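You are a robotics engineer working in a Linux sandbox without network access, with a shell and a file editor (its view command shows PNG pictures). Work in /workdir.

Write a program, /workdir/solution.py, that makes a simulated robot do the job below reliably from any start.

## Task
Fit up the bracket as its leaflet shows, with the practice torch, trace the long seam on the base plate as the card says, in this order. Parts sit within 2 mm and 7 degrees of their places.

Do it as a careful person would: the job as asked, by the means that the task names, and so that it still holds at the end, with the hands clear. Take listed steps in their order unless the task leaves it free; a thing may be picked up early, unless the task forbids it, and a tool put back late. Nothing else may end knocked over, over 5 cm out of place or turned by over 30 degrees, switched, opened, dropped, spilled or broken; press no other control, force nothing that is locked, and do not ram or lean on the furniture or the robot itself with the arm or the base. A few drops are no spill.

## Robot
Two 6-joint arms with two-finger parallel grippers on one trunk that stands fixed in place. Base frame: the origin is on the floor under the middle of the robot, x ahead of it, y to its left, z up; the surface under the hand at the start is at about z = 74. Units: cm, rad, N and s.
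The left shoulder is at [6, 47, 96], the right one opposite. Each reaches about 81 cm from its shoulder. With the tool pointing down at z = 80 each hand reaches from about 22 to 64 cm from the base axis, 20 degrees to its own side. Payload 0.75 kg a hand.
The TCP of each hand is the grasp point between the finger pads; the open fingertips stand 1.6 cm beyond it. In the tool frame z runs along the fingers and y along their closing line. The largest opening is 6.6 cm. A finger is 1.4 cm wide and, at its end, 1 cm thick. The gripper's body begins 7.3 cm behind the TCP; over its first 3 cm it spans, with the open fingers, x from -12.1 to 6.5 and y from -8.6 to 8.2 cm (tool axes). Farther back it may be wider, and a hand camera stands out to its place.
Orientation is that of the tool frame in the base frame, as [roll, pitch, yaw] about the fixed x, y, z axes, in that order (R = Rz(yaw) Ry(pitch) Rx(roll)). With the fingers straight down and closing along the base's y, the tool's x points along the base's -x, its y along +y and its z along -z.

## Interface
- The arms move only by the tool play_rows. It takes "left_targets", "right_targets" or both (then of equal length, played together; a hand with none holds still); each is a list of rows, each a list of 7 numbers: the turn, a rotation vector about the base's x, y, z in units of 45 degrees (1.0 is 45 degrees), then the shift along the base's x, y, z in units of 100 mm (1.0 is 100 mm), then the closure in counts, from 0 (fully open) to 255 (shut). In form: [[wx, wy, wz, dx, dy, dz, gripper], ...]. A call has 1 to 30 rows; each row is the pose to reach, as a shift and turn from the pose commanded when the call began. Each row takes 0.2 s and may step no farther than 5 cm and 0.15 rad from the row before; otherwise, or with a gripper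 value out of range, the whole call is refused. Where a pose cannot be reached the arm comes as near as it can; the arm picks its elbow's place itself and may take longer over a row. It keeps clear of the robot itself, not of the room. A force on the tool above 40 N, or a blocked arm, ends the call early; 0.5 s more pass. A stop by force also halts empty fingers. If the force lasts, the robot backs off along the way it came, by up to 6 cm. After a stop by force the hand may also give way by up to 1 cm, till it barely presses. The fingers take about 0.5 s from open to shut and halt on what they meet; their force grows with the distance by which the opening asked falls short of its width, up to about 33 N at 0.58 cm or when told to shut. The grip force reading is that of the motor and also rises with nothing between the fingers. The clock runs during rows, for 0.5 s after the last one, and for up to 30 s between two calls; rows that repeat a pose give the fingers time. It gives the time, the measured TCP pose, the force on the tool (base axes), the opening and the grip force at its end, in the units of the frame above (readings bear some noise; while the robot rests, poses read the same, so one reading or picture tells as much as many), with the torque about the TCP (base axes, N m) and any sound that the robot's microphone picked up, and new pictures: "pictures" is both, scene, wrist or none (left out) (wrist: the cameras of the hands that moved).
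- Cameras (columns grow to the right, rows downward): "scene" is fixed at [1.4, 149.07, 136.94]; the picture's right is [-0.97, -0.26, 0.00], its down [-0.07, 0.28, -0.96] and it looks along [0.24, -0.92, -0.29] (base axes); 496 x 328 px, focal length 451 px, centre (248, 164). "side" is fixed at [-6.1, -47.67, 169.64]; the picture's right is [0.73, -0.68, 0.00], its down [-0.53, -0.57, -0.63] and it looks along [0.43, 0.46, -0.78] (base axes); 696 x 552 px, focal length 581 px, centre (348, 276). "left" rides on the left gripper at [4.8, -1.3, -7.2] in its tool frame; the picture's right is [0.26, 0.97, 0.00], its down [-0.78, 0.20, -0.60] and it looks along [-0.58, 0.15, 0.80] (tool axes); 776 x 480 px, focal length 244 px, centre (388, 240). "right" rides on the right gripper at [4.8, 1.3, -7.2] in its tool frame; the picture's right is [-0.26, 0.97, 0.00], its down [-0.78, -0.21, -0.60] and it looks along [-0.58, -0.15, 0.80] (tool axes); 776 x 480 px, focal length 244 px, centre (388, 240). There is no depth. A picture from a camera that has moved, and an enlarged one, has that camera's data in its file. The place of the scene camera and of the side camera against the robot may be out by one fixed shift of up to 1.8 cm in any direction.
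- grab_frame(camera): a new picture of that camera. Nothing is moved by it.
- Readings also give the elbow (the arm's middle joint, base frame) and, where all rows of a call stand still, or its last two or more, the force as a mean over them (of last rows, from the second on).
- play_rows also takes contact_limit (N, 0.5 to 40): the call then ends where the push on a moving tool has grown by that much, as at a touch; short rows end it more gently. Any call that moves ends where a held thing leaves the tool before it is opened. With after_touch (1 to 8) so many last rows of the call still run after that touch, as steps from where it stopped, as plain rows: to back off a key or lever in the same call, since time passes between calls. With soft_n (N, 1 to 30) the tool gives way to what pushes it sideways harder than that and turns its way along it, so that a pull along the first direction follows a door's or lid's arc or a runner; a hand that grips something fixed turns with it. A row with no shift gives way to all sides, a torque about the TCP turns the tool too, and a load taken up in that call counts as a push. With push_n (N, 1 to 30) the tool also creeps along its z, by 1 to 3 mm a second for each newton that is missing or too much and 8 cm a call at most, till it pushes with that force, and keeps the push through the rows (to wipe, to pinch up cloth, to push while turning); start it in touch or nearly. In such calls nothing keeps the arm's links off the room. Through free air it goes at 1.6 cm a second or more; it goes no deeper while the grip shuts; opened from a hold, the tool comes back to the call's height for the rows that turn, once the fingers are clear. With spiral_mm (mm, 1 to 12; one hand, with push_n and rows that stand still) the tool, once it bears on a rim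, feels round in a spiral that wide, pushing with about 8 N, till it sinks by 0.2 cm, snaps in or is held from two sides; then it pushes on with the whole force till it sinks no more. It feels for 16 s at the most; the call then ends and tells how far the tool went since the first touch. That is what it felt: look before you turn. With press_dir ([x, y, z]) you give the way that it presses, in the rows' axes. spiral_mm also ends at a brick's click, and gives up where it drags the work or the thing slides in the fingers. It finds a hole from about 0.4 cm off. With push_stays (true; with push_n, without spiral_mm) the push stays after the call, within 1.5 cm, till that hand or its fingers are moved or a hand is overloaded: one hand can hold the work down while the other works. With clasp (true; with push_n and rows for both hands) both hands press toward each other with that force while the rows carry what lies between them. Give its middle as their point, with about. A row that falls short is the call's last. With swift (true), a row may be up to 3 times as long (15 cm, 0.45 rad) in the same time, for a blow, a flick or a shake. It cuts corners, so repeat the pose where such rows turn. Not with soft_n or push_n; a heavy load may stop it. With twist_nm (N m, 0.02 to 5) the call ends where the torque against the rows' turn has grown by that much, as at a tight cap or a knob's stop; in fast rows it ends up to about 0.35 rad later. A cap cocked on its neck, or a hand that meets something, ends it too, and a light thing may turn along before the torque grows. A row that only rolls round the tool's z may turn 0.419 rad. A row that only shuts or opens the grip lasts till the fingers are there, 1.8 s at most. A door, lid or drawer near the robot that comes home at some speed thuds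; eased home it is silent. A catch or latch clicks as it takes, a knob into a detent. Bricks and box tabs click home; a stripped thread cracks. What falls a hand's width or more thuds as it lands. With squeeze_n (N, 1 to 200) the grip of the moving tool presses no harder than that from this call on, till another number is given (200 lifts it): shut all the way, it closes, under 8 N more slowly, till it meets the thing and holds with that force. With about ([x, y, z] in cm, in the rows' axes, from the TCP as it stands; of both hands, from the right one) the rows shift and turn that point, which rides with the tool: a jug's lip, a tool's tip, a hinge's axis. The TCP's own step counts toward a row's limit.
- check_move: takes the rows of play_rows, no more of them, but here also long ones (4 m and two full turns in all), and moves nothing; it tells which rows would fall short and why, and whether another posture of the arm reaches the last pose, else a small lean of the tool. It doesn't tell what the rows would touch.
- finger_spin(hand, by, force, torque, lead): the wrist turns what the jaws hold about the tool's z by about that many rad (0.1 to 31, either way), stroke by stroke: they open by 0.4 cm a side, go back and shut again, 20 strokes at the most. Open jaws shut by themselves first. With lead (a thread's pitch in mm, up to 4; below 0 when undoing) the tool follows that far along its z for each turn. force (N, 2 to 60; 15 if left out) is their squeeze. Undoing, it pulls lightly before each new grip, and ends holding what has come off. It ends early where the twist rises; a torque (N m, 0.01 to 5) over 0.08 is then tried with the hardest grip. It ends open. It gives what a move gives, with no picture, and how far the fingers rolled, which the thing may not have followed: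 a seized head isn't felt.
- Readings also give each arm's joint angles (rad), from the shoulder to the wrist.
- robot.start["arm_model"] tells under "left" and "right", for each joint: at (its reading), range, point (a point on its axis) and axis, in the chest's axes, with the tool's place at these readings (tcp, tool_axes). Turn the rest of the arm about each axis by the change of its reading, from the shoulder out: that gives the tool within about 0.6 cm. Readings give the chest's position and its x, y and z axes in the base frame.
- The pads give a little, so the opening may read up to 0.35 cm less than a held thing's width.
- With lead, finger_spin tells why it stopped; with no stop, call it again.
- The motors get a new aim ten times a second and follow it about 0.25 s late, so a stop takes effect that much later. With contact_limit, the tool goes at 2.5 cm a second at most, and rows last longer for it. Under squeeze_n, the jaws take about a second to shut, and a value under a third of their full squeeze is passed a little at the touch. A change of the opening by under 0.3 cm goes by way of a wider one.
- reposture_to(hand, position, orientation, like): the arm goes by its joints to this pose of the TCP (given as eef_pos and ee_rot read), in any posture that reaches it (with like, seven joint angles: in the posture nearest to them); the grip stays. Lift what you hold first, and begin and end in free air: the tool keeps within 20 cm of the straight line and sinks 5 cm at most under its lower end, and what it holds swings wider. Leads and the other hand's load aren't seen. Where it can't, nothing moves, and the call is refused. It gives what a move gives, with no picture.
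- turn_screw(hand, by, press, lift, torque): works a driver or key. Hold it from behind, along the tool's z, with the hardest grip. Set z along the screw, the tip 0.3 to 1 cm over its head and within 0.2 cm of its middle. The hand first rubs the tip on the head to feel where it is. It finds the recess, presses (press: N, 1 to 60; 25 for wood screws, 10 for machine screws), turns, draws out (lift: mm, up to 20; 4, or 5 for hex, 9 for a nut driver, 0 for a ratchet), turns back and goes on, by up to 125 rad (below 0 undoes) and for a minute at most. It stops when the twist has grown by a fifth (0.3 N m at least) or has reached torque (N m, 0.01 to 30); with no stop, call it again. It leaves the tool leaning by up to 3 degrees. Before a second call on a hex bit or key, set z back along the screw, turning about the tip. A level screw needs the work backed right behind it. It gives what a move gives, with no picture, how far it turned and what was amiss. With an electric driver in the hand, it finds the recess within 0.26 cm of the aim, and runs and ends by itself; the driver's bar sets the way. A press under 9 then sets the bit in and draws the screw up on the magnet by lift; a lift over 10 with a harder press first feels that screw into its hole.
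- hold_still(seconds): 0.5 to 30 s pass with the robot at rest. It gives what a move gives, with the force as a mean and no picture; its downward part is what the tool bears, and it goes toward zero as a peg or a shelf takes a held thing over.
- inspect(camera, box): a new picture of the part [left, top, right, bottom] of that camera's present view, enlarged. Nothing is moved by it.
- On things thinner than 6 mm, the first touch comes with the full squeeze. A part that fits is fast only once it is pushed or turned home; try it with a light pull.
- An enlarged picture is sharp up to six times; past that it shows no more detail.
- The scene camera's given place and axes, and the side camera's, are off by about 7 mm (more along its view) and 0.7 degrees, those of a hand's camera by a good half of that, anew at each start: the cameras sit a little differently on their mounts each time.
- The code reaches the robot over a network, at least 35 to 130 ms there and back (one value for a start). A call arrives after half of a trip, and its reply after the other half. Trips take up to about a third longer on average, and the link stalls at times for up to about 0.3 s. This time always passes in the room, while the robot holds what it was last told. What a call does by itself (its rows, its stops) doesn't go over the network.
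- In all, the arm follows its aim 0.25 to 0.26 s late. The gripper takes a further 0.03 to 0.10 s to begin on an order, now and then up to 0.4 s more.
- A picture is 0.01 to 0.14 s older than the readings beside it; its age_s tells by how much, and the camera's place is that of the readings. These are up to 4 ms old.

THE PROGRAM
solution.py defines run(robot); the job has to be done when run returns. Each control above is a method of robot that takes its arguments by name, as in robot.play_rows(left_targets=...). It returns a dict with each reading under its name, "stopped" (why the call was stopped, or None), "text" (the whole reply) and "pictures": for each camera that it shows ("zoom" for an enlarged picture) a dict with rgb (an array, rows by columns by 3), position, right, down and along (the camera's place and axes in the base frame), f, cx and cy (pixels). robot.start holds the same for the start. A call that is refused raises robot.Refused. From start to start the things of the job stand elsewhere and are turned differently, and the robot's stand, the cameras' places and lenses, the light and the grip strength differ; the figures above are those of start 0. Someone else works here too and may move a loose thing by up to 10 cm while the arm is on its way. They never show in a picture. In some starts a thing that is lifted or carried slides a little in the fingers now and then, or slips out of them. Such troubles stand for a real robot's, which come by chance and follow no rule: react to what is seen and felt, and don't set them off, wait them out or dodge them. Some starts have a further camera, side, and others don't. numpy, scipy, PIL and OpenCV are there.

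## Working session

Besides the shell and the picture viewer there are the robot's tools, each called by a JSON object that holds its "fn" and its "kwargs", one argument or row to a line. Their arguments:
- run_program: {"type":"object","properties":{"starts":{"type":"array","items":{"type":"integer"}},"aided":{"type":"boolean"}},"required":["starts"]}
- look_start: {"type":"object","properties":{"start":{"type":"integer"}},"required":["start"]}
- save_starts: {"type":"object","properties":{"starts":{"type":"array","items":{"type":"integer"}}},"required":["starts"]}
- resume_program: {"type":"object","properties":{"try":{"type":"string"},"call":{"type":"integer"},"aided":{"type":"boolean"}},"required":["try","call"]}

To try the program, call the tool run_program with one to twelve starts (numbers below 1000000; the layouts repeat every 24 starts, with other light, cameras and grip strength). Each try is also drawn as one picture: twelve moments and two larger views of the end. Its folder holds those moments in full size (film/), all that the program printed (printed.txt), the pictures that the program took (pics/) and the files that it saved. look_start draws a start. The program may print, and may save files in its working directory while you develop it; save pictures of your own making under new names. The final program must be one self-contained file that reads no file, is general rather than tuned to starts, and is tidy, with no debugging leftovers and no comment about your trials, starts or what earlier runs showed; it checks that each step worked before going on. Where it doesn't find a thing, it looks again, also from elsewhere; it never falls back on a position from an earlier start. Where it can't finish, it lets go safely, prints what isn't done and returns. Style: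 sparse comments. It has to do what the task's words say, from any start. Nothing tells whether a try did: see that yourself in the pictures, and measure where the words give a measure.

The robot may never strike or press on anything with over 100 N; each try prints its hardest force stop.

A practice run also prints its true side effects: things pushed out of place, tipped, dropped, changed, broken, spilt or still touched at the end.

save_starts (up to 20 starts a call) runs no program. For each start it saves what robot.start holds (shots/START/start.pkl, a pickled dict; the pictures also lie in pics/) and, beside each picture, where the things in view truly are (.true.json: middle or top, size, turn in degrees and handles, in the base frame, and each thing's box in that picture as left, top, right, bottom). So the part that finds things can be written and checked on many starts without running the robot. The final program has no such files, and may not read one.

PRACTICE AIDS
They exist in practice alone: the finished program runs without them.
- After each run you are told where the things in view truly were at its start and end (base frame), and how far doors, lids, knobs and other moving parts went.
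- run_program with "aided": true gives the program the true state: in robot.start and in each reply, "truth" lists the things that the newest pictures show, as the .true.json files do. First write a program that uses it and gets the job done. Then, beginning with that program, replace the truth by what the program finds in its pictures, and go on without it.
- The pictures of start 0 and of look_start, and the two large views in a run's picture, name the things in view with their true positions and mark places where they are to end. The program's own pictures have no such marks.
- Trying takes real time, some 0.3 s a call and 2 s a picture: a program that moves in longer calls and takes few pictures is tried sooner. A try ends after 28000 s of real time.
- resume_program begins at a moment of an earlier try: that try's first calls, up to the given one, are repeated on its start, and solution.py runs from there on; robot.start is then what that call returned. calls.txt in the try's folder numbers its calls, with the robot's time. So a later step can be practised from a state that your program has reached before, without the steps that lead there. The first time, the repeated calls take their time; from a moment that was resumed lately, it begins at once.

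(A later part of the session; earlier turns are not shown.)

```bash
cd /workdir && tail -n +19 runs/018*/trace.txt | cut -c1-200
```

```text
[19] plan base 7.1 pick left w5.8 c1.8 z[ 0.71  0.   -0.71] p[-1.7   0.    0.43] (4.8s)
[20] grip left 6.6 -> 6.58 F[ 0.2 -0.5  0.7] 
[21] travel left [32.73 16.63 79.52] tilt 45 q[-0.51  0.45  2.18 -1.4   0.73 -0.78] 
[22] see left x1.0 board:0.89/0.69 base:0.86/0.53 gusset:0.81/0.68 end:0.88/0.71
[23] slide left miss [-0.09  0.03  0.12] F[-0.9  0.7  0.1]  
[24] see left x1.0 board:0.85/0.06 base:0.87/0.02 gusset:0.84/0.06 end:0.86/0.09
[24] settle left left 0.090 
[25] slide left miss [-0.06 -0.07  0.14] F[ 0.1  0.4 -0.5]  
[26] settle left left 0.059 
[27] grip left 0.0 -> 5.79 F[-0.3  0.4  0. ] 
[28] slide left miss [ 0.   -0.06  0.08] F[ 0.4 -0.5 -7. ]  
[29] see left x1.0 board:0.82/0.05 base:0.86/0.04 end:0.84/0.05
[29] plan base 4.7 pass right w5.8 c2.4 z[-0.71  0.   -0.71] p[2.58 0.   0.46] (4.2s)
[30] travel left [31.04  6.42 89.36] tilt 38 q[-0.76  0.45  1.65 -0.76  1.08 -1.89] 
[31] grip right 6.6 -> 6.58 F[ 0.4  0.6 -0.5] 
[33] travel right [30.49 -1.2  90.7 ] tilt 58 q[0.86 0.37 1.94 1.57 0.61 1.45] 
[34] see left x1.0 board:0.86/0.19 base:0.85/0.02 pin 1:0.54/0.17
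[35] see right x1.0 board:0.78/0.18 base:0.88/0.26 web:0.99/0.21 gusset:0.84/0.18 end:0.75/0.19 pin 1:0.74/0.22
[36] slide right miss [-0.07  0.06  0.05] F[-0.8 -1.5  0.9]  
[37] see right x1.0 board:0.77/0.06 base:0.90/0.04 gusset:0.81/0.07 end:0.75/0.07 pin 1:0.68/0.08
[38] see left x1.0 board:0.85/0.02 base:0.85/0.00 pin 1:0.50/0.02
[38] settle right left 0.080 
[39] slide right miss [ 0.08 -0.05  0.01] F[-0.1 -0.8  0. ]  
[40] settle right left 0.054 
[41] grip right 0.0 -> 5.8 F[-1.2  0.   0.5] 
[44] grip left 7.4 -> 6.6 F[-1.5  2.2 -0.7] 
[45] slide left miss [ 0.06  0.04 -0.47] F[ 1.2 -0.7 -1. ]  
[46] see right x1.0 board:0.84/0.04 base:0.86/0.07 gusset:0.78/0.04 end:0.75/0.05 pin 1:0.57/0.05
[47] see left x1.0 jig:0.36/0.04 board:0.87/0.05 base:0.90/0.07 pin 1:0.72/0.05
[47] plan base 0.3 finish right w5.8 cinf z[-0.71 -0.   -0.71] p[2.57 0.02 0.46] 
[49] travel left [ 34.01  39.5  110.4 ] tilt 21 q[-0.25 -0.45  1.9   0.    1.35  0.  ] 
[50] travel right [ 51.74 -21.66  81.26] tilt 45 q[0.24 0.71 1.58 1.02 0.92 1.14] 
[52] watch left dist 32 
[53] see right x1.0 jig:0.79/0.20 board:0.75/0.17 base:0.87/0.00 torch:0.56/0.24
[54] see right x1.0 jig:0.81/0.01 board:0.76/0.01 base:0.87/0.01 torch:0.57/0.01
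[55] see left x1.8 jig:0.71/0.28 board:0.98/0.22 base:0.86/0.28 web:0.97/0.23 pin 1:0.95/0.20 torch:0.77/0.22
[56] see side x3.2 jig:0.77/0.02 board:0.85/0.02 base:0.84/0.05 end:0.90/0.01 torch:0.53/0.05
[57] slide right miss [-0.07  0.02  0.09] F[-0.6 -0.2 -4.7]  
[58] see right x1.0 jig:0.79/0.07 board:0.74/0.07 base:0.88/0.02 torch:0.51/0.06
[59] see left x1.8 jig:0.69/0.03 board:0.98/0.04 base:0.87/0.04 web:0.97/0.04 pin 1:0.94/0.02 torch:0.75/0.02
[60] see side x3.3 jig:0.78/0.02 board:0.84/0.02 base:0.85/0.04 end:0.99/0.02 torch:0.55/0.02
[66] settle right left 0.160 
[67] see right x1.0 jig:0.81/0.02 board:0.73/0.05 base:0.86/0.01 torch:0.46/0.01
[68] see left x1.9 jig:0.68/0.02 board:0.98/0.03 base:0.87/0.03 web:0.97/0.02 pin 1:0.94/0.02 torch:0.72/0.03
[69] see side x3.3 jig:0.80/0.03 board:0.84/0.03 base:0.79/0.05 torch:0.56/0.03
[75] settle right left 0.079 
[75] over [ 0.   -0.   -0.   -0.06  0.04  1.14] [-0.06  0.03  1.14]
[76] STOP stopped in row 3 (right hand): the force on the tool changed by as much as was asked; the commanded pose now lies on the row's line, as far along as t
[76] slide right miss [-0.01 -0.06  1.04] F[ 1.5  0.7 -4.9]  
[77] see right x1.0 jig:0.79/0.05 board:0.73/0.04 base:0.89/0.02 torch:0.43/0.04
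[78] see left x1.8 jig:0.68/0.05 board:0.98/0.04 base:0.86/0.03 web:0.97/0.05 pin 1:0.91/0.04
[79] see side x3.3 jig:0.80/0.04 board:0.84/0.03 base:0.73/0.04 torch:0.56/0.04
[79] down [ 0.08 -0.06  0.79] [0.1  0.12 0.88] [ 1.5  0.7 -4.9]
[80] slide right miss [-0.11 -0.13  1.28] F[-0.1  0.4 -6.3]  
[81] see right x1.0 jig:0.61/0.05 board:0.76/0.04 base:0.86/0.03 torch:0.54/0.06
[82] see left x1.8 jig:0.70/0.02 board:0.98/0.01 base:0.90/0.04 web:0.97/0.00 pin 1:0.96/0.01
[83] see side x3.2 jig:0.77/0.00 board:0.85/0.00 base:0.86/0.01 end:0.98/0.00 torch:0.55/0.00
[89] settle right left 0.528 
[90] see right x1.0 jig:0.86/0.04 board:0.75/0.06 base:0.83/0.01 torch:0.53/0.05
[91] see left x1.8 jig:0.70/0.03 board:0.98/0.02 base:0.89/0.02 web:0.97/0.02 pin 1:0.97/0.02 torch:0.71/0.04
[92] see side x3.3 jig:0.80/0.01 board:0.85/0.01 base:0.87/0.02 end:0.98/0.01 torch:0.55/0.01
[98] settle right left 0.421 
[98] over [ 0.   -0.01 -0.    0.24  0.12  1.94] [0.2  0.1  1.94]
[99] slide right miss [ 0.29 -0.07  1.07] F[-0.4 -0.2 -5.1]  
[100] see right x1.0 jig:0.81/0.03 board:0.74/0.04 base:0.87/0.03 torch:0.43/0.04
[101] see left x1.9 jig:0.67/0.05 board:0.98/0.04 base:0.85/0.06 web:0.97/0.05 pin 1:0.92/0.03 torch:0.71/0.04
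[102] see side x3.3 jig:0.79/0.01 board:0.84/0.01 base:0.69/0.01 torch:0.55/0.01
[102] down [0.12 0.3  0.9 ] [0.12 0.31 1.02] [-0.4 -0.2 -5.1]
[103] slide right miss [ 0.07 -0.11  0.85] F[ 0.5  0.1 -6.4]  
[104] see right x1.0 jig:0.86/0.03 board:0.70/0.04 base:0.87/0.01 torch:0.51/0.03
[105] see left x1.9 jig:0.70/0.00 board:0.98/0.00 base:0.87/0.01 web:0.97/0.00 pin 1:0.96/0.00 torch:0.70/0.00
[106] see side x3.3 jig:0.79/0.00 board:0.85/0.00 base:0.81/0.02 end:0.99/0.00 torch:0.56/0.01
[112] settle right left 0.548 
[113] see right x1.0 jig:0.86/0.03 board:0.74/0.09 base:0.87/0.00 torch:0.53/0.06
[114] see left x1.9 jig:0.69/0.02 board:0.98/0.03 base:0.88/0.04 web:0.97/0.03 pin 1:0.96/0.02 torch:0.71/0.02
[115] see side x3.2 jig:0.80/0.00 board:0.85/0.01 base:0.84/0.02 end:0.99/0.01 torch:0.56/0.00
[121] settle right left 0.482 
[121] over [ 0.01 -0.01  0.    0.13  0.23  2.12] [0.11 0.19 2.12]
[122] STOP stopped in row 15 (right hand): the force on the tool changed by as much as was asked; the commanded pose now lies on the row's line, as far along as 
[122] slide right miss [ 0.27 -0.29  1.71] F[ 0.4 -0.4 -5.9]  
[123] see right x1.0 jig:0.85/0.03 board:0.67/0.02 base:0.87/0.02 torch:0.47/0.01
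[124] see left x1.9 jig:0.69/0.01 board:0.98/0.01 base:0.89/0.01 web:0.97/0.01 pin 1:0.96/0.01 torch:0.71/0.01
[125] see side x3.2 jig:0.80/0.01 board:0.85/0.01 base:0.81/0.03 end:0.99/0.01 torch:0.57/0.01
[125] down [0.29 0.25 1.47] [0.32 0.33 1.76] [ 0.4 -0.4 -5.9]
[126] slide right miss [-0.12 -0.42  1.46] F[ 2.3  0.2 -7.2]  
[127] see right x1.0 jig:0.80/0.03 board:0.73/0.04 base:0.89/0.01 torch:0.53/0.01
[128] see left x1.9 jig:0.70/0.01 board:0.98/0.01 base:0.89/0.01 web:0.97/0.00 pin 1:0.96/0.01 torch:0.71/0.01
[129] see side x3.2 jig:0.79/0.01 board:0.85/0.01 base:0.85/0.03 end:0.89/0.01 torch:0.56/0.01
[135] settle right left 0.779 
[136] see right x1.0 jig:0.86/0.01 board:0.72/0.05 base:0.87/0.00 torch:0.52/0.03
[137] see left x1.9 jig:0.71/0.01 board:0.98/0.00 base:0.90/0.04 web:0.97/0.00 pin 1:0.96/0.00 torch:0.73/0.01
[138] see side x3.2 jig:0.78/0.00 board:0.85/0.00 base:0.86/0.02 end:0.93/0.00 torch:0.55/0.00
[144] settle right left 0.887 
[144] over [ 0.03 -0.02  0.    0.4   0.54  2.76] [0.33 0.46 2.76]
[146] slide right miss [ 0.32 -0.4   1.78] F[-2.6 -0.7 -5.5]  
[147] see right x1.0 jig:0.86/0.03 board:0.68/0.04 base:0.87/0.01 torch:0.48/0.02
[148] see left x1.9 jig:0.68/0.00 board:0.98/0.00 base:0.88/0.03 web:0.97/0.00 pin 1:0.96/0.00 torch:0.72/0.00
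[149] see side x3.3 jig:0.79/0.00 board:0.85/0.00 base:0.82/0.02 end:0.99/0.00 torch:0.58/0.00
[149] down [0.4  0.34 1.56] [0.42 0.36 1.95] [-2.6 -0.7 -5.5]
[150] slide right miss [ 0.13 -0.32  0.98] F[ 1.5  0.8 -7.7]  
[152] grip right 7.4 -> 6.37 F[ 2.7  0.4 -2.1] 
[153] slide right miss [ 0.15 -0.39  1.16] F[ 1.4 -0.1 -0.9]  
[154] see right x1.0 jig:0.72/0.04 board:0.58/0.05 base:0.58/0.32 torch:0.54/0.01
[155] see left x1.9 jig:0.69/0.00 board:0.97/0.01 base:0.59/0.06 web:0.96/0.01 pin 1:0.86/0.01 torch:0.74/0.00
[156] see side x3.3 jig:0.77/0.02 board:0.86/0.02 base:0.57/0.02 web:0.81/0.02 gusset:0.76/0.02 end:0.85/0.02 pin 1:0.78/0.02 torch:0.55/0.02
[156] seated [-0.   -0.04  0.01 -0.11  0.07  0.32]
[156] plan pin 1 1.9 pick right w1.8 c1.5 z[-0.71  0.   -0.71] p[0.78 0.   2.28] (2.6s)
[157] grip right 3.4 -> 3.37 F[ 1.7  0.6 -0.1] 
[159] travel left [ 33.96  39.82 110.42] tilt 21 q[-0.25 -0.45  1.9   0.    1.35  0.  ] 
[160] travel right [47.29  0.08 83.57] tilt 44 q[0.72 0.8  1.35 0.98 0.54 1.72] 
[161] see right x2.3 board:0.96/0.16 web:0.69/0.18 gusset:0.67/0.17 end:0.80/0.15 pin 1:0.66/0.13
[162] slide right miss [-0.06 -0.55  1.1 ] F[-3.7 -2.6  1.2]  
[163] see right x2.0 board:0.97/0.02 web:0.68/0.02 gusset:0.71/0.02 end:0.80/0.02 pin 1:0.65/0.01
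[169] settle right left 0.620 
[170] slide right miss [ 0.16 -0.44  1.23] F[-3.1 -1.8 -0.7]  
[176] settle right left 0.921 
[177] grip right 0.0 -> 1.65 F[1.5 1.5 0.9] 
[178] slide right miss [ 0.23 -0.31  0.99] F[ 3.   2.4 -0.2]  
[179] see right x1.8 board:0.86/0.06 web:0.66/0.06 gusset:0.61/0.06 end:0.79/0.05 pin 1:0.55/0.23
[179] plan pin 1 0.0 finish right w1.6 cinf z[-0.65 -0.   -0.76] p[1.09 0.01 3.47] 
[180] travel right [ 51.98 -29.86  87.18] tilt 37 q[0.12 0.55 1.6  0.78 1.05 1.27] 
[182] watch left dist 33 
[183] see right x1.0 jig:0.70/0.04 base:0.62/0.03 pin 1:0.65/0.04 torch:0.54/0.05
[184] see right x1.8 jig:0.68/0.01 base:0.63/0.01 pin 1:0.64/0.02 torch:0.56/0.02
[185] see left x4.3 jig:0.79/0.14 base:0.46/0.15 pin 1:0.75/0.25
[186] see side x6.0 jig:0.73/0.01 board:0.87/0.00 base:0.53/0.00 pin 1:0.74/0.04
[187] slide right miss [-0.11 -0.5   1.07] F[-0.6  0.6 -0.2]  
[188] see right x1.8 jig:0.71/0.05 base:0.53/0.04 pin 1:0.65/0.02 torch:0.41/0.06
[189] see left x4.4 jig:0.79/0.04 base:0.46/0.04 pin 1:0.78/0.05
[190] see side x6.0 jig:0.72/0.01 board:0.55/0.01 base:0.55/0.01 pin 1:0.78/0.02
[196] settle right left 0.734 
[197] see right x1.8 jig:0.72/0.02 base:0.52/0.02 pin 1:0.66/0.00 torch:0.33/0.03
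[198] see left x4.5 jig:0.80/0.02 base:0.45/0.02 pin 1:0.76/0.03
[199] see side x6.0 jig:0.74/0.01 board:0.56/0.01 base:0.51/0.01 pin 1:0.78/0.01
[205] settle right left 0.691 
[205] over [ 0.01 -0.02  0.    0.56 -0.1   3.  ] [ 0.55 -0.06  3.24]
[207] STOP stopped in row 10 (right hand): the force on the tool changed by as much as was asked; the commanded pose now lies on the row's line, as far along as 
[207] slide right miss [ 0.17 -0.31  2.22] F[0.8 0.1 0.6]  
[208] see right x1.8 jig:0.71/0.03 base:0.55/0.03 pin 1:0.70/0.05 torch:0.34/0.02
[209] see left x4.6 jig:0.83/0.01 base:0.48/0.01 pin 1:0.70/0.05
[210] see side x6.0 jig:0.72/0.00 base:0.48/0.00 pin 1:0.72/0.01
[210] down [0.54 0.21 2.12] [0.66 0.26 2.17] [0.8 0.1 0.6]
[211] slide right miss [ 0.01 -0.22  1.38] F[ 0.   0.1 -0.9]  
[212] see right x1.8 jig:0.70/0.02 base:0.55/0.02 pin 1:0.70/0.03 torch:0.34/0.03
[213] see left x4.5 jig:0.79/0.02 base:0.45/0.02 pin 1:0.75/0.10
[214] see side x6.0 jig:0.73/0.00 board:0.55/0.00 base:0.55/0.00 pin 1:0.78/0.04
[220] settle right left 0.563 
[221] see right x1.7 jig:0.69/0.02 base:0.60/0.02 pin 1:0.69/0.00 torch:0.32/0.02
[222] see left x4.4 jig:0.80/0.01 base:0.46/0.01 pin 1:0.78/0.03
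[223] see side x6.0 jig:0.73/0.00 board:0.56/0.00 base:0.51/0.00 pin 1:0.74/0.02
[229] settle right left 0.551 
[229] over [ 0.02 -0.01  0.    0.3   0.13  3.22] [0.29 0.14 3.34]
[231] STOP stopped in row 9 (right hand): the force on the tool changed by as much as was asked; the commanded pose now lies on the row's line, as far along as t
[231] slide right miss [ 0.33 -0.14  2.28] F[-2.   0.7  0.7]  
[232] see right x1.7 jig:0.71/0.01 base:0.55/0.01 pin 1:0.68/0.02 torch:0.32/0.03
[233] see left x4.5 jig:0.81/0.01 base:0.48/0.01 pin 1:0.71/0.02
[234] see side x6.0 jig:0.71/0.00 base:0.47/0.00 pin 1:0.71/0.02
[234] down [0.29 0.4  2.11] [0.34 0.46 2.14] [-2.   0.7  0.7]
[235] slide right miss [ 0.   -0.21  1.25] F[-0.6 -0.3 -1.5]  
[236] see right x1.7 jig:0.69/0.02 base:0.58/0.02 pin 1:0.68/0.02 torch:0.35/0.03
[237] see left x4.5 jig:0.79/0.02 base:0.45/0.02 pin 1:0.80/0.04
[238] see side x6.0 jig:0.73/0.00 board:0.55/0.00 base:0.54/0.00 pin 1:0.83/0.03
[244] settle right left 0.511 
[245] see right x1.7 jig:0.71/0.05 base:0.60/0.04 pin 1:0.68/0.00 torch:0.34/0.04
[246] see left x4.4 jig:0.81/0.01 base:0.46/0.01 pin 1:0.79/0.02
[247] see side x6.0 jig:0.73/0.00 board:0.57/0.00 base:0.52/0.00 pin 1:0.70/0.01
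[253] settle right left 0.500 
[253] over [ 0.02 -0.01  0.    0.27  0.14  3.09] [0.27 0.14 3.22]
[255] STOP stopped in row 9 (right hand): the force on the tool changed by as much as was asked; the commanded pose now lies on the row's line, as far along as t
[255] slide right miss [ 0.38 -0.09  2.32] F[1.8 0.1 0.5]  
[256] see right x1.7 jig:0.71/0.03 base:0.54/0.03 pin 1:0.71/0.03 torch:0.31/0.04
[257] see left x4.5 jig:0.81/0.01 base:0.48/0.01 pin 1:0.69/0.04
[258] see side x6.0 jig:0.72/0.00 base:0.48/0.00 pin 1:0.73/0.01
[258] down [0.24 0.45 2.11] [0.29 0.51 2.14] [1.8 0.1 0.5]
[259] slide right miss [ 0.36 -0.1   1.55] F[ 1.8 -0.7 -1.5]  
[260] see right x1.7 jig:0.69/0.02 base:0.63/0.02 pin 1:0.71/0.01 torch:0.34/0.03
[261] see left x4.5 jig:0.78/0.01 base:0.45/0.01 pin 1:0.80/0.04
[262] see side x6.0 jig:0.74/0.00 board:0.81/0.00 base:0.54/0.00 pin 1:0.84/0.01
[268] settle right left 0.690 
[269] see right x1.7 jig:0.69/0.03 base:0.63/0.03 pin 1:0.68/0.00 torch:0.36/0.02
[270] see left x4.4 jig:0.81/0.00 base:0.45/0.00 pin 1:0.79/0.01
[271] see side x6.0 jig:0.74/0.00 board:0.54/0.00 base:0.52/0.00 pin 1:0.80/0.01
[277] settle right left 0.633 
[277] over [ 0.02 -0.   -0.    0.14  0.36  3.48] [0.14 0.32 3.51]
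[279] STOP stopped in row 11 (right hand): the force on the tool changed by as much as was asked; the commanded pose now lies on the row's line, as far along as 
[279] slide right miss [0.33 0.11 2.25] F[-0.1 -0.3  2.8]  
[280] see right x1.7 jig:0.69/0.01 base:0.55/0.01 pin 1:0.71/0.01 torch:0.30/0.02
[281] see left x4.5 jig:0.80/0.00 base:0.48/0.00 pin 1:0.70/0.01
[282] see side x6.0 jig:0.72/0.00 base:0.48/0.00 pin 1:0.73/0.00
[282] down [0.   0.41 2.11] [0.01 0.47 2.13] [-0.1 -0.3  2.8]
[283] slide right miss [ 0.32 -0.12  1.43] F[ 1.5 -0.2 -1.4]  
[285] grip right 3.3 -> 3.24 F[ 0.2  0.  -1.6] 
[286] slide right miss [ 0.24 -0.01  0.85] F[-1.2 -0.1 -0.6]  
[287] see right x3.0 jig:0.54/0.06 base:0.43/0.05 pin 1:0.05/0.05
[288] see left x4.6 jig:0.81/0.02 base:0.53/0.02 pin 1:0.05/0.02
[289] see side x6.0 jig:0.74/0.01 base:0.54/0.01 pin 1:0.06/0.01
[289] seated [-0.  0. -0. -0.  0. -0.]
[289] plan pin 0 4.0 pick left w1.8 c1.5 z[-0.71  0.   -0.71] p[0.78 0.   2.28] (1.2s)
[290] grip left 3.4 -> 3.41 F[-5.2  4.  -0.3] 
[291] travel left [60.8  20.83 81.17] tilt 45 q[-0.28  0.8   1.4  -1.05  0.63  1.57] 
[292] see left x2.2 jig:0.68/0.16 board:0.97/0.16 web:0.96/0.12 pin 0:0.86/0.06
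[293] slide left miss [ 0.07 -0.11 -0.05] F[-2.4  0.7 -0.2]  
[294] see left x1.9 jig:0.64/0.03 board:0.97/0.03 web:0.86/0.02 pin 0:0.82/0.03
[296] settle left left 0.046 
[297] slide left miss [-0.11 -0.12  0.04] F[0.4 0.9 0.6]  
[300] settle left left 0.021 
[301] grip left 0.0 -> 1.62 F[-1.4  0.8  0.5] 
< truncated lines 208-433 >
...e right miss [-0.03 -0.11  0.36] F[ 0.1  1.  -0.7]  
[631] see right x1.3 jig:0.54/0.04 board:0.85/0.14 base:0.19/0.03 web:0.30/0.03 gusset:0.79/0.08 pin 0:0.10/0.06
[632] see left x4.8 jig:0.67/0.05 base:0.39/0.04 web:0.05/0.04 gusset:0.70/0.08 pin 0:0.06/0.04 pin 1:0.01/0.04
[633] see side x6.0 jig:0.70/0.00 board:0.17/0.00 base:0.68/0.00 web:0.09/0.00 gusset:0.65/0.02 torch:0.45/0.00
[639] settle right left 0.638 
[640] see right x1.3 jig:0.38/0.08 board:0.91/0.18 base:0.14/0.07 web:0.39/0.07 gusset:0.78/0.01 pin 0:0.10/0.08
[641] see left x4.9 jig:0.68/0.04 base:0.40/0.04 web:0.06/0.04 gusset:0.69/0.07 pin 0:0.06/0.03 pin 1:0.01/0.05
[642] see side x6.0 jig:0.65/0.00 board:0.16/0.00 base:0.81/0.00 web:0.09/0.00 gusset:0.71/0.03 pin 0:0.07/0.00 pin 1:0.07/0.00 torch:0.36/0.00
[648] settle right left 0.578 
[648] over [-0.02 -0.04  0.    0.51 -0.22  0.95] [ 0.5  -0.22  0.73]
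[649] STOP stopped in row 2 (right hand): the force on the tool changed by as much as was asked; the commanded pose now lies on the row's line, as far along as t
[649] slide right miss [-0.13 -0.25  1.05] F[ 0.6  1.1 -1.1]  
[650] see right x1.3 jig:0.42/0.06 board:0.90/0.10 base:0.18/0.05 web:0.36/0.05 gusset:0.81/0.03 pin 0:0.11/0.05
[651] see left x4.9 jig:0.67/0.01 base:0.41/0.01 web:0.05/0.01 gusset:0.70/0.05 pin 0:0.05/0.02 pin 1:0.02/0.01
[652] see side x6.0 jig:0.65/0.00 board:0.15/0.00 base:0.80/0.00 web:0.08/0.01 gusset:0.69/0.06 pin 0:0.09/0.00 pin 1:0.08/0.00 torch:0.37/0.00
[652] down [ 0.4  -0.2   0.78] [0.47 0.22 0.82] [ 0.6  1.1 -1.1]
[653] slide right miss [-0.13 -0.34  0.36] F[-1.4 -1.8 -0.9]  
[654] see right x1.4 jig:0.37/0.03 board:0.89/0.01 base:0.13/0.03 web:0.28/0.03 gusset:0.81/0.09 pin 0:0.11/0.02
[655] see left x4.9 jig:0.69/0.05 base:0.40/0.04 web:0.05/0.04 gusset:0.69/0.05 pin 0:0.07/0.04 pin 1:0.01/0.05
[656] see side x6.0 jig:0.69/0.00 board:0.16/0.00 base:0.74/0.00 web:0.09/0.00 gusset:0.62/0.16 torch:0.44/0.00
[662] settle right left 0.377 
[663] see right x1.3 jig:0.40/0.07 board:0.91/0.13 base:0.16/0.06 web:0.36/0.06 gusset:0.77/0.02 pin 0:0.11/0.06
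[664] see left x4.9 jig:0.65/0.08 base:0.41/0.08 web:0.05/0.08 gusset:0.69/0.10 pin 0:0.07/0.06 pin 1:0.03/0.10
[665] see side x6.0 jig:0.65/0.00 board:0.17/0.00 base:0.77/0.00 web:0.07/0.00 gusset:0.71/0.02 pin 0:0.10/0.00 torch:0.37/0.00
[671] settle right left 0.465 
[671] over [-0.02 -0.03  0.    0.39 -0.22  0.95] [ 0.38 -0.22  0.77]
[672] STOP stopped in row 4 (right hand): the force on the tool changed by as much as was asked; the commanded pose now lies on the row's line, as far along as t
[672] slide right miss [-0.22 -0.39  0.89] F[ 0.1 -0.5  2.9]  
[673] see right x1.4 jig:0.35/0.05 board:0.90/0.08 base:0.19/0.04 web:0.36/0.04 gusset:0.81/0.05 pin 0:0.10/0.04
[674] see left x4.9 jig:0.66/0.03 base:0.40/0.03 web:0.05/0.03 gusset:0.69/0.07 pin 0:0.06/0.02 pin 1:0.01/0.04
[675] see side x6.0 jig:0.64/0.00 board:0.16/0.00 base:0.81/0.00 web:0.09/0.00 gusset:0.71/0.01 pin 0:0.07/0.00 pin 1:0.07/0.00 torch:0.36/0.00
[675] down [ 0.55 -0.27  0.68] [0.64 0.31 0.75] [ 0.1 -0.5  2.9]
[676] slide right miss [ 0.07 -0.22  0.87] F[ 0.4 -0.1 -1.2]  
[677] see right x1.4 jig:0.44/0.04 board:0.88/0.09 base:0.16/0.03 web:0.20/0.03 gusset:0.83/0.09 pin 0:0.12/0.03
[678] see left x4.9 jig:0.69/0.02 base:0.42/0.02 web:0.05/0.02 gusset:0.69/0.07 pin 0:0.06/0.02 pin 1:0.09/0.03
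[679] see side x6.0 jig:0.71/0.00 board:0.16/0.00 base:0.69/0.00 web:0.07/0.00 gusset:0.60/0.05 torch:0.47/0.00
[685] settle right left 0.328 
[686] see right x1.4 jig:0.44/0.07 board:0.90/0.10 base:0.16/0.06 web:0.32/0.07 gusset:0.79/0.02 pin 0:0.12/0.06
[687] see left x4.9 jig:0.66/0.06 base:0.41/0.05 web:0.05/0.05 gusset:0.69/0.02 pin 0:0.06/0.05 pin 1:0.01/0.05
[688] see side x6.0 jig:0.67/0.00 board:0.16/0.00 base:0.72/0.00 web:0.09/0.00 gusset:0.70/0.01 torch:0.44/0.00
[694] settle right left 0.429 
[694] over [-0.02 -0.03  0.    0.37 -0.19  1.19] [ 0.36 -0.19  1.02]
[695] STOP stopped in row 10 (right hand): the force on the tool changed by as much as was asked; the commanded pose now lies on the row's line, as far along as 
[695] slide right miss [-0.09 -0.2   0.86] F[1.  0.7 1.2]  
[696] see right x1.4 jig:0.32/0.04 board:0.90/0.06 base:0.21/0.04 web:0.38/0.04 gusset:0.84/0.04 pin 0:0.11/0.03
[697] see left x4.9 jig:0.66/0.00 base:0.40/0.00 web:0.05/0.00 gusset:0.68/0.04 pin 0:0.07/0.01 pin 1:0.02/0.01
[698] see side x6.0 jig:0.64/0.00 board:0.16/0.00 base:0.81/0.00 web:0.09/0.00 gusset:0.72/0.01 pin 0:0.08/0.00 pin 1:0.13/0.00 torch:0.34/0.00
[698] down [ 0.29 -0.12  0.66] [0.35 0.14 0.69] [1.  0.7 1.2]
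[699] slide right miss [ 0.11 -0.07  0.57] F[ 2.   1.1 -3. ]  
[700] see right x1.4 jig:0.39/0.03 board:0.91/0.07 base:0.18/0.03 web:0.23/0.03 gusset:0.83/0.09 pin 0:0.11/0.02
[701] see left x4.9 jig:0.65/0.01 base:0.37/0.01 web:0.05/0.01 gusset:0.69/0.10 pin 0:0.07/0.01 pin 1:0.05/0.01
[702] see side x6.0 jig:0.68/0.00 board:0.17/0.00 base:0.72/0.00 web:0.09/0.00 gusset:0.67/0.02 torch:0.47/0.00
[708] settle right left 0.122 
[709] see right x1.4 jig:0.38/0.06 board:0.93/0.08 base:0.24/0.05 web:0.33/0.05 gusset:0.80/0.01 pin 0:0.10/0.03
[710] see left x4.9 jig:0.66/0.01 base:0.36/0.01 web:0.05/0.01 gusset:0.65/0.03 pin 0:0.07/0.01 pin 1:0.03/0.00
[711] see side x6.0 jig:0.65/0.00 board:0.17/0.00 base:0.69/0.00 web:0.10/0.00 gusset:0.72/0.04 torch:0.40/0.00
[717] settle right left 0.127 
[717] over [-0.   -0.   -0.   -0.03 -0.01  1.17] [-0.04 -0.01  1.15]
[718] STOP stopped in row 12 (right hand): the force on the tool changed by as much as was asked; the commanded pose now lies on the row's line, as far along as 
[718] slide right miss [0.06 0.23 0.8 ] F[-0.9 -0.2  2.2]  
[719] see right x1.4 jig:0.42/0.05 board:0.92/0.05 base:0.23/0.04 web:0.30/0.05 gusset:0.85/0.05 pin 0:0.11/0.03
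[720] see left x4.9 jig:0.64/0.01 base:0.40/0.01 web:0.06/0.01 gusset:0.63/0.02 pin 0:0.07/0.01 pin 1:0.01/0.01
[721] see side x6.0 jig:0.63/0.00 board:0.16/0.00 base:0.75/0.00 web:0.09/0.00 gusset:0.73/0.03 torch:0.32/0.00
[721] down [-0.19  0.08  0.67] [0.2  0.1  0.69] [-0.9 -0.2  2.2]
[722] slide right miss [0.13 0.   0.88] F[ 1.6  1.1 -1.7]  
[724] grip right 2.0 -> 2.03 F[ 0.4  1.5 -2.2] 
[725] slide right miss [-0.06 -0.03  0.36] F[1.2 0.8 0. ]  
[726] see right x2.1 jig:0.51/0.20 board:0.87/0.12 base:0.56/0.19 web:0.31/0.19 gusset:0.12/0.15 pin 0:0.12/0.14
[727] see left x4.9 jig:0.68/0.01 base:0.46/0.01 web:0.05/0.01 gusset:0.12/0.00 pin 0:0.07/0.00 pin 1:0.03/0.02
[728] see side x6.0 jig:0.71/0.00 board:0.29/0.00 base:0.76/0.00 web:0.09/0.00 gusset:0.07/0.00 pin 0:0.05/0.00 pin 1:0.07/0.00 torch:0.44/0.00
[728] seated [-0. -0. -0. -0. -0.  0.]
[728] plan end 3.1 pick right w5.2 c2.6 z[ 0.    0.71 -0.71] p[ 0.   -0.68  3.58] 
[729] grip right 6.6 -> 6.61 F[ 0.1 -0.4 -0.4] 
[732] travel right [43.05  4.15 82.15] tilt 46 q[0.82 0.81 1.34 0.98 0.51 1.75] 
[733] see right x1.6 board:0.80/0.26 end:0.87/0.27
[734] slide right miss [ 0.05 -0.05  0.55] F[-2.8 -3.6 -0.4]  
[735] see right x1.5 board:0.81/0.09 end:0.86/0.08
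[741] settle right left 0.252 
[742] slide right miss [-0.09  0.18  0.67] F[-2.2 -3.3 -0.4]  
[748] settle right left 0.434 
[749] grip right 0.0 -> 5.11 F[-1.5 -1.5  0. ] 
[750] slide right miss [0.16 0.19 0.48] F[ 1.7  1.4 -1.3]  
[751] see right x1.2 board:0.85/0.10 end:0.78/0.06
[751] plan end 0.1 finish right w5.1 cinf z[ 0.    0.72 -0.69] p[ 0.   -0.48  4.17] 
[753] travel right [ 51.93 -27.93  85.96] tilt 44 q[0.12 0.59 1.62 0.9  1.04 1.17] 
[755] watch left dist 32 
[756] see right x1.0 jig:0.66/0.05 board:0.68/0.04 base:0.66/0.05 web:0.47/0.05 gusset:0.15/0.04 end:0.75/0.01 pin 1:0.08/0.06 torch:0.53/0.05
[757] see right x1.2 jig:0.64/0.01 board:0.71/0.01 base:0.67/0.01 web:0.47/0.01 gusset:0.11/0.01 end:0.75/0.01 pin 1:0.09/0.01 torch:0.54/0.01
[758] see left x3.9 jig:0.79/0.15 base:0.24/0.15 web:0.29/0.14 end:0.71/0.14 pin 1:0.04/0.19
[759] see side x5.8 jig:0.74/0.00 board:0.66/0.00 base:0.63/0.00 web:0.09/0.00 gusset:0.01/0.00 end:0.58/0.04 pin 0:0.04/0.00 pin 1:0.02/0.00
[760] slide right miss [-0.07  0.03  0.5 ] F[-3.7 -0.8 -1.6]  
[761] see right x1.2 jig:0.63/0.07 board:0.71/0.16 base:0.69/0.07 web:0.46/0.07 gusset:0.11/0.08 end:0.79/0.03 pin 1:0.08/0.05 torch:0.52/0.10
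[762] see left x3.7 jig:0.75/0.10 base:0.34/0.10 web:0.36/0.10 end:0.69/0.17 pin 1:0.15/0.11
[763] see side x5.9 jig:0.73/0.00 board:0.71/0.00 base:0.54/0.00 gusset:0.15/0.00 end:0.40/0.00 pin 0:0.04/0.00 pin 1:0.06/0.00 web:0.07/0.00
[769] settle right left 0.312 
[770] see right x1.2 jig:0.58/0.05 board:0.73/0.10 base:0.57/0.04 web:0.46/0.04 gusset:0.11/0.05 end:0.77/0.01 pin 1:0.08/0.04 torch:0.52/0.05
[771] see left x3.6 jig:0.70/0.05 base:0.58/0.06 web:0.38/0.06 gusset:0.15/0.06 end:0.69/0.03
[772] see side x5.9 jig:0.74/0.00 board:0.66/0.00 base:0.52/0.00 gusset:0.10/0.00 end:0.28/0.00 pin 0:0.06/0.00 pin 1:0.04/0.00
[778] settle right left 0.364 
[778] over [-0.01  0.    0.01 -0.13 -0.38  1.01] [-0.13 -0.33  0.98]
[779] STOP stopped in row 5 (right hand): the force on the tool changed by as much as was asked; the commanded pose now lies on the row's line, as far along as t
[779] slide right miss [-0.39  0.19  1.03] F[-0.3  1.1 -0.7]  
[780] see right x1.2 jig:0.59/0.02 board:0.72/0.05 base:0.56/0.02 web:0.42/0.02 gusset:0.12/0.03 end:0.79/0.04 pin 1:0.09/0.01 torch:0.52/0.02
[781] see left x3.6 jig:0.80/0.09 base:0.60/0.08 web:0.39/0.08 gusset:0.16/0.08 end:0.65/0.04
[782] see side x5.9 jig:0.75/0.00 board:0.66/0.00 base:0.51/0.00 gusset:0.10/0.00 end:0.42/0.00 pin 0:0.05/0.00 pin 1:0.04/0.00
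[782] down [-0.15 -0.4   0.91] [0.19 0.42 0.93] [-0.3  1.1 -0.7]
[783] slide right miss [-0.15  0.05  0.79] F[-1.  -0.1 -2.8]  
[784] see right x1.2 jig:0.62/0.02 board:0.68/0.05 base:0.56/0.01 web:0.43/0.01 gusset:0.10/0.02 end:0.79/0.03 pin 1:0.08/0.01 torch:0.56/0.01
[785] see left x3.6 jig:0.79/0.03 base:0.35/0.03 web:0.45/0.03 end:0.69/0.08 pin 1:0.15/0.04
[786] see side x5.9 jig:0.75/0.00 board:0.69/0.00 base:0.54/0.00 gusset:0.16/0.00 end:0.48/0.00 pin 0:0.06/0.00 pin 1:0.04/0.00 web:0.11/0.00
[792] settle right left 0.271 
[793] see right x1.2 jig:0.62/0.02 board:0.73/0.04 base:0.64/0.02 web:0.42/0.02 gusset:0.10/0.02 end:0.77/0.01 pin 1:0.08/0.03 torch:0.53/0.03
[794] see left x3.6 jig:0.78/0.08 base:0.53/0.07 web:0.42/0.07 gusset:0.18/0.08 end:0.67/0.01
[795] see side x5.9 jig:0.73/0.00 board:0.69/0.00 base:0.52/0.00 gusset:0.20/0.00 end:0.46/0.00 pin 0:0.06/0.00 pin 1:0.02/0.00
[801] settle right left 0.337 
[801] over [-0.01  0.   -0.   -0.13 -0.28  1.1 ] [-0.13 -0.29  1.06]
[802] STOP stopped in row 7 (right hand): the force on the tool changed by as much as was asked; the commanded pose now lies on the row's line, as far along as t
[802] slide right miss [-0.24  0.21  1.15] F[-1.2 -0.3 -1.1]  
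[803] see right x1.2 jig:0.57/0.04 board:0.78/0.12 base:0.54/0.04 web:0.39/0.04 gusset:0.14/0.05 end:0.78/0.05 pin 1:0.06/0.03 torch:0.53/0.06
[804] see left x3.6 jig:0.78/0.02 base:0.56/0.01 web:0.42/0.01 gusset:0.17/0.02 end:0.68/0.05
[805] see side x5.9 jig:0.75/0.00 board:0.67/0.00 base:0.51/0.00 gusset:0.12/0.00 end:0.49/0.00 pin 0:0.05/0.00 pin 1:0.04/0.00
[805] down [-0.19 -0.24  0.98] [0.22 0.25 1.  ] [-1.2 -0.3 -1.1]
[806] slide right miss [-0.11 -0.06  0.51] F[-1.3  0.  -2.7]  
[807] see right x1.2 jig:0.60/0.06 board:0.75/0.06 base:0.58/0.05 web:0.41/0.05 gusset:0.16/0.06 end:0.78/0.04 pin 1:0.10/0.05 torch:0.54/0.05
[808] see left x3.6 jig:0.80/0.04 base:0.45/0.04 web:0.43/0.04 end:0.68/0.07 pin 1:0.30/0.05
[809] see side x5.9 jig:0.74/0.00 board:0.68/0.00 base:0.53/0.00 gusset:0.18/0.00 end:0.51/0.03 pin 0:0.04/0.00 pin 1:0.04/0.00
[815] settle right left 0.158 
[816] see right x1.2 jig:0.59/0.03 board:0.76/0.11 base:0.64/0.03 web:0.47/0.03 gusset:0.15/0.04 end:0.75/0.01 pin 1:0.07/0.01 torch:0.52/0.05
[817] see left x3.6 jig:0.76/0.02 base:0.60/0.02 web:0.43/0.02 gusset:0.19/0.02 end:0.70/0.03
[818] see side x5.9 jig:0.74/0.00 board:0.69/0.00 base:0.54/0.00 gusset:0.12/0.00 end:0.47/0.00 pin 0:0.06/0.00 pin 1:0.05/0.00
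[824] settle right left 0.278 
[824] over [-0.    0.01 -0.   -0.15 -0.2   1.08] [-0.15 -0.21  1.04]
[825] STOP stopped in row 4 (right hand): the force on the tool changed by as much as was asked; the commanded pose now lies on the row's line, as far along as t
[825] slide right miss [-0.27  0.2   1.19] F[-1.1  0.1 -0.6]  
[826] see right x1.2 jig:0.57/0.03 board:0.73/0.08 base:0.56/0.03 web:0.40/0.03 gusset:0.11/0.03 end:0.78/0.05 pin 1:0.08/0.03 torch:0.51/0.02
[827] see left x3.6 jig:0.80/0.05 base:0.58/0.05 web:0.44/0.05 gusset:0.07/0.04 end:0.70/0.03
[828] see side x5.9 jig:0.76/0.00 board:0.68/0.00 base:0.55/0.00 gusset:0.14/0.00 end:0.47/0.00 pin 0:0.05/0.00 pin 1:0.04/0.00
[828] down [-0.15 -0.29  1.05] [0.17 0.3  1.06] [-1.1  0.1 -0.6]
[829] slide right miss [-0.28 -0.05  0.22] F[-1.2  0.6 -3.1]  
[830] see right x1.2 jig:0.56/0.05 board:0.75/0.09 base:0.53/0.04 web:0.42/0.04 gusset:0.11/0.05 end:0.78/0.04 pin 1:0.07/0.03 torch:0.52/0.06
[831] see left x3.6 jig:0.78/0.01 base:0.50/0.01 web:0.45/0.01 end:0.67/0.08 gusset:0.20/0.01
[832] see side x5.9 jig:0.74/0.00 board:0.68/0.00 base:0.51/0.00 gusset:0.12/0.00 end:0.49/0.00 pin 0:0.06/0.00 pin 1:0.04/0.00
[838] settle right left 0.340 
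[839] see right x1.2 jig:0.57/0.03 board:0.73/0.08 base:0.56/0.03 web:0.48/0.03 gusset:0.12/0.04 end:0.74/0.01 pin 1:0.07/0.02 torch:0.52/0.03
[840] see left x3.6 jig:0.80/0.04 base:0.58/0.04 web:0.42/0.03 gusset:0.11/0.03 end:0.70/0.04
[841] see side x5.9 jig:0.74/0.00 board:0.69/0.00 base:0.52/0.00 gusset:0.11/0.00 end:0.45/0.00 pin 0:0.06/0.00 pin 1:0.05/0.00
[847] settle right left 0.289 
[847] over [-0.    0.   -0.   -0.16 -0.22  1.01] [-0.16 -0.23  1.01]
[848] STOP stopped in row 4 (right hand): the force on the tool changed by as much as was asked; the commanded pose now lies on the row's line, as far along as t
[848] slide right miss [-0.29  0.18  0.98] F[-1.1 -0.4 -1.3]  
[849] see right x1.2 jig:0.57/0.02 board:0.70/0.08 base:0.56/0.02 web:0.43/0.02 gusset:0.23/0.02 end:0.77/0.05 pin 1:0.09/0.02 torch:0.51/0.02
[850] see left x3.6 jig:0.79/0.01 base:0.66/0.01 web:0.43/0.01 gusset:0.13/0.01 end:0.67/0.04
[851] see side x5.9 jig:0.74/0.00 board:0.67/0.00 base:0.55/0.00 gusset:0.11/0.00 end:0.45/0.00 pin 0:0.05/0.00 pin 1:0.05/0.00
[851] down [-0.15 -0.32  0.83] [0.16 0.33 0.86] [-1.1 -0.4 -1.3]
[852] slide right miss [-0.22 -0.11  0.81] F[-1.6 -0.3 -2.3]  
[854] grip right 6.7 -> 6.59 F[-2.   0.  -0.4] 
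[855] slide right miss [0.06 0.01 0.56] F[ 1.9  0.3 -1.4]  
[856] see right x1.9 jig:0.60/0.08 base:0.49/0.07 web:0.48/0.07 gusset:0.01/0.08 end:0.10/0.04 pin 1:0.11/0.03 torch:0.58/0.10
[857] see left x3.6 jig:0.74/0.01 base:0.30/0.01 web:0.46/0.01 gusset:0.14/0.01 end:0.20/0.01
[858] see side x6.0 jig:0.71/0.00 board:0.75/0.00 base:0.54/0.00 gusset:0.04/0.00 end:0.03/0.00 pin 0:0.04/0.00 pin 1:0.05/0.00
[858] seated [ 0. -0.  0.  0.  0.  0.]
[858] cpu 234
```

```bash
cd /workdir; ls; wc -l src/*.py ex/*.py
```

```text
dims.py
dv.py
ed.py
ex
jl.py
mk.py
ov.py
pics
runs
shots
solution.py
src
start0
t1.py
t2.py
t3.py
t4.py
t5.py
t6.py
t7.py
t8.py
tools.py
  182 src/a_geom.py
  113 src/b_models.py
  122 src/c_arm.py
   87 src/d_belief.py
  192 src/e_vision.py
   53 src/f_body.py
  247 src/g_rig.py
   67 src/h_eyes.py
   85 src/j_grasps.py
  165 src/k_plan.py
  203 src/m_skills.py
   27 src/p_job.py
   39 src/x_base.py
  108 src/y_dev.py
   17 ex/e1.py
   23 ex/e1b.py
   26 ex/e2.py
    6 ex/e3.py
 1762 total
```

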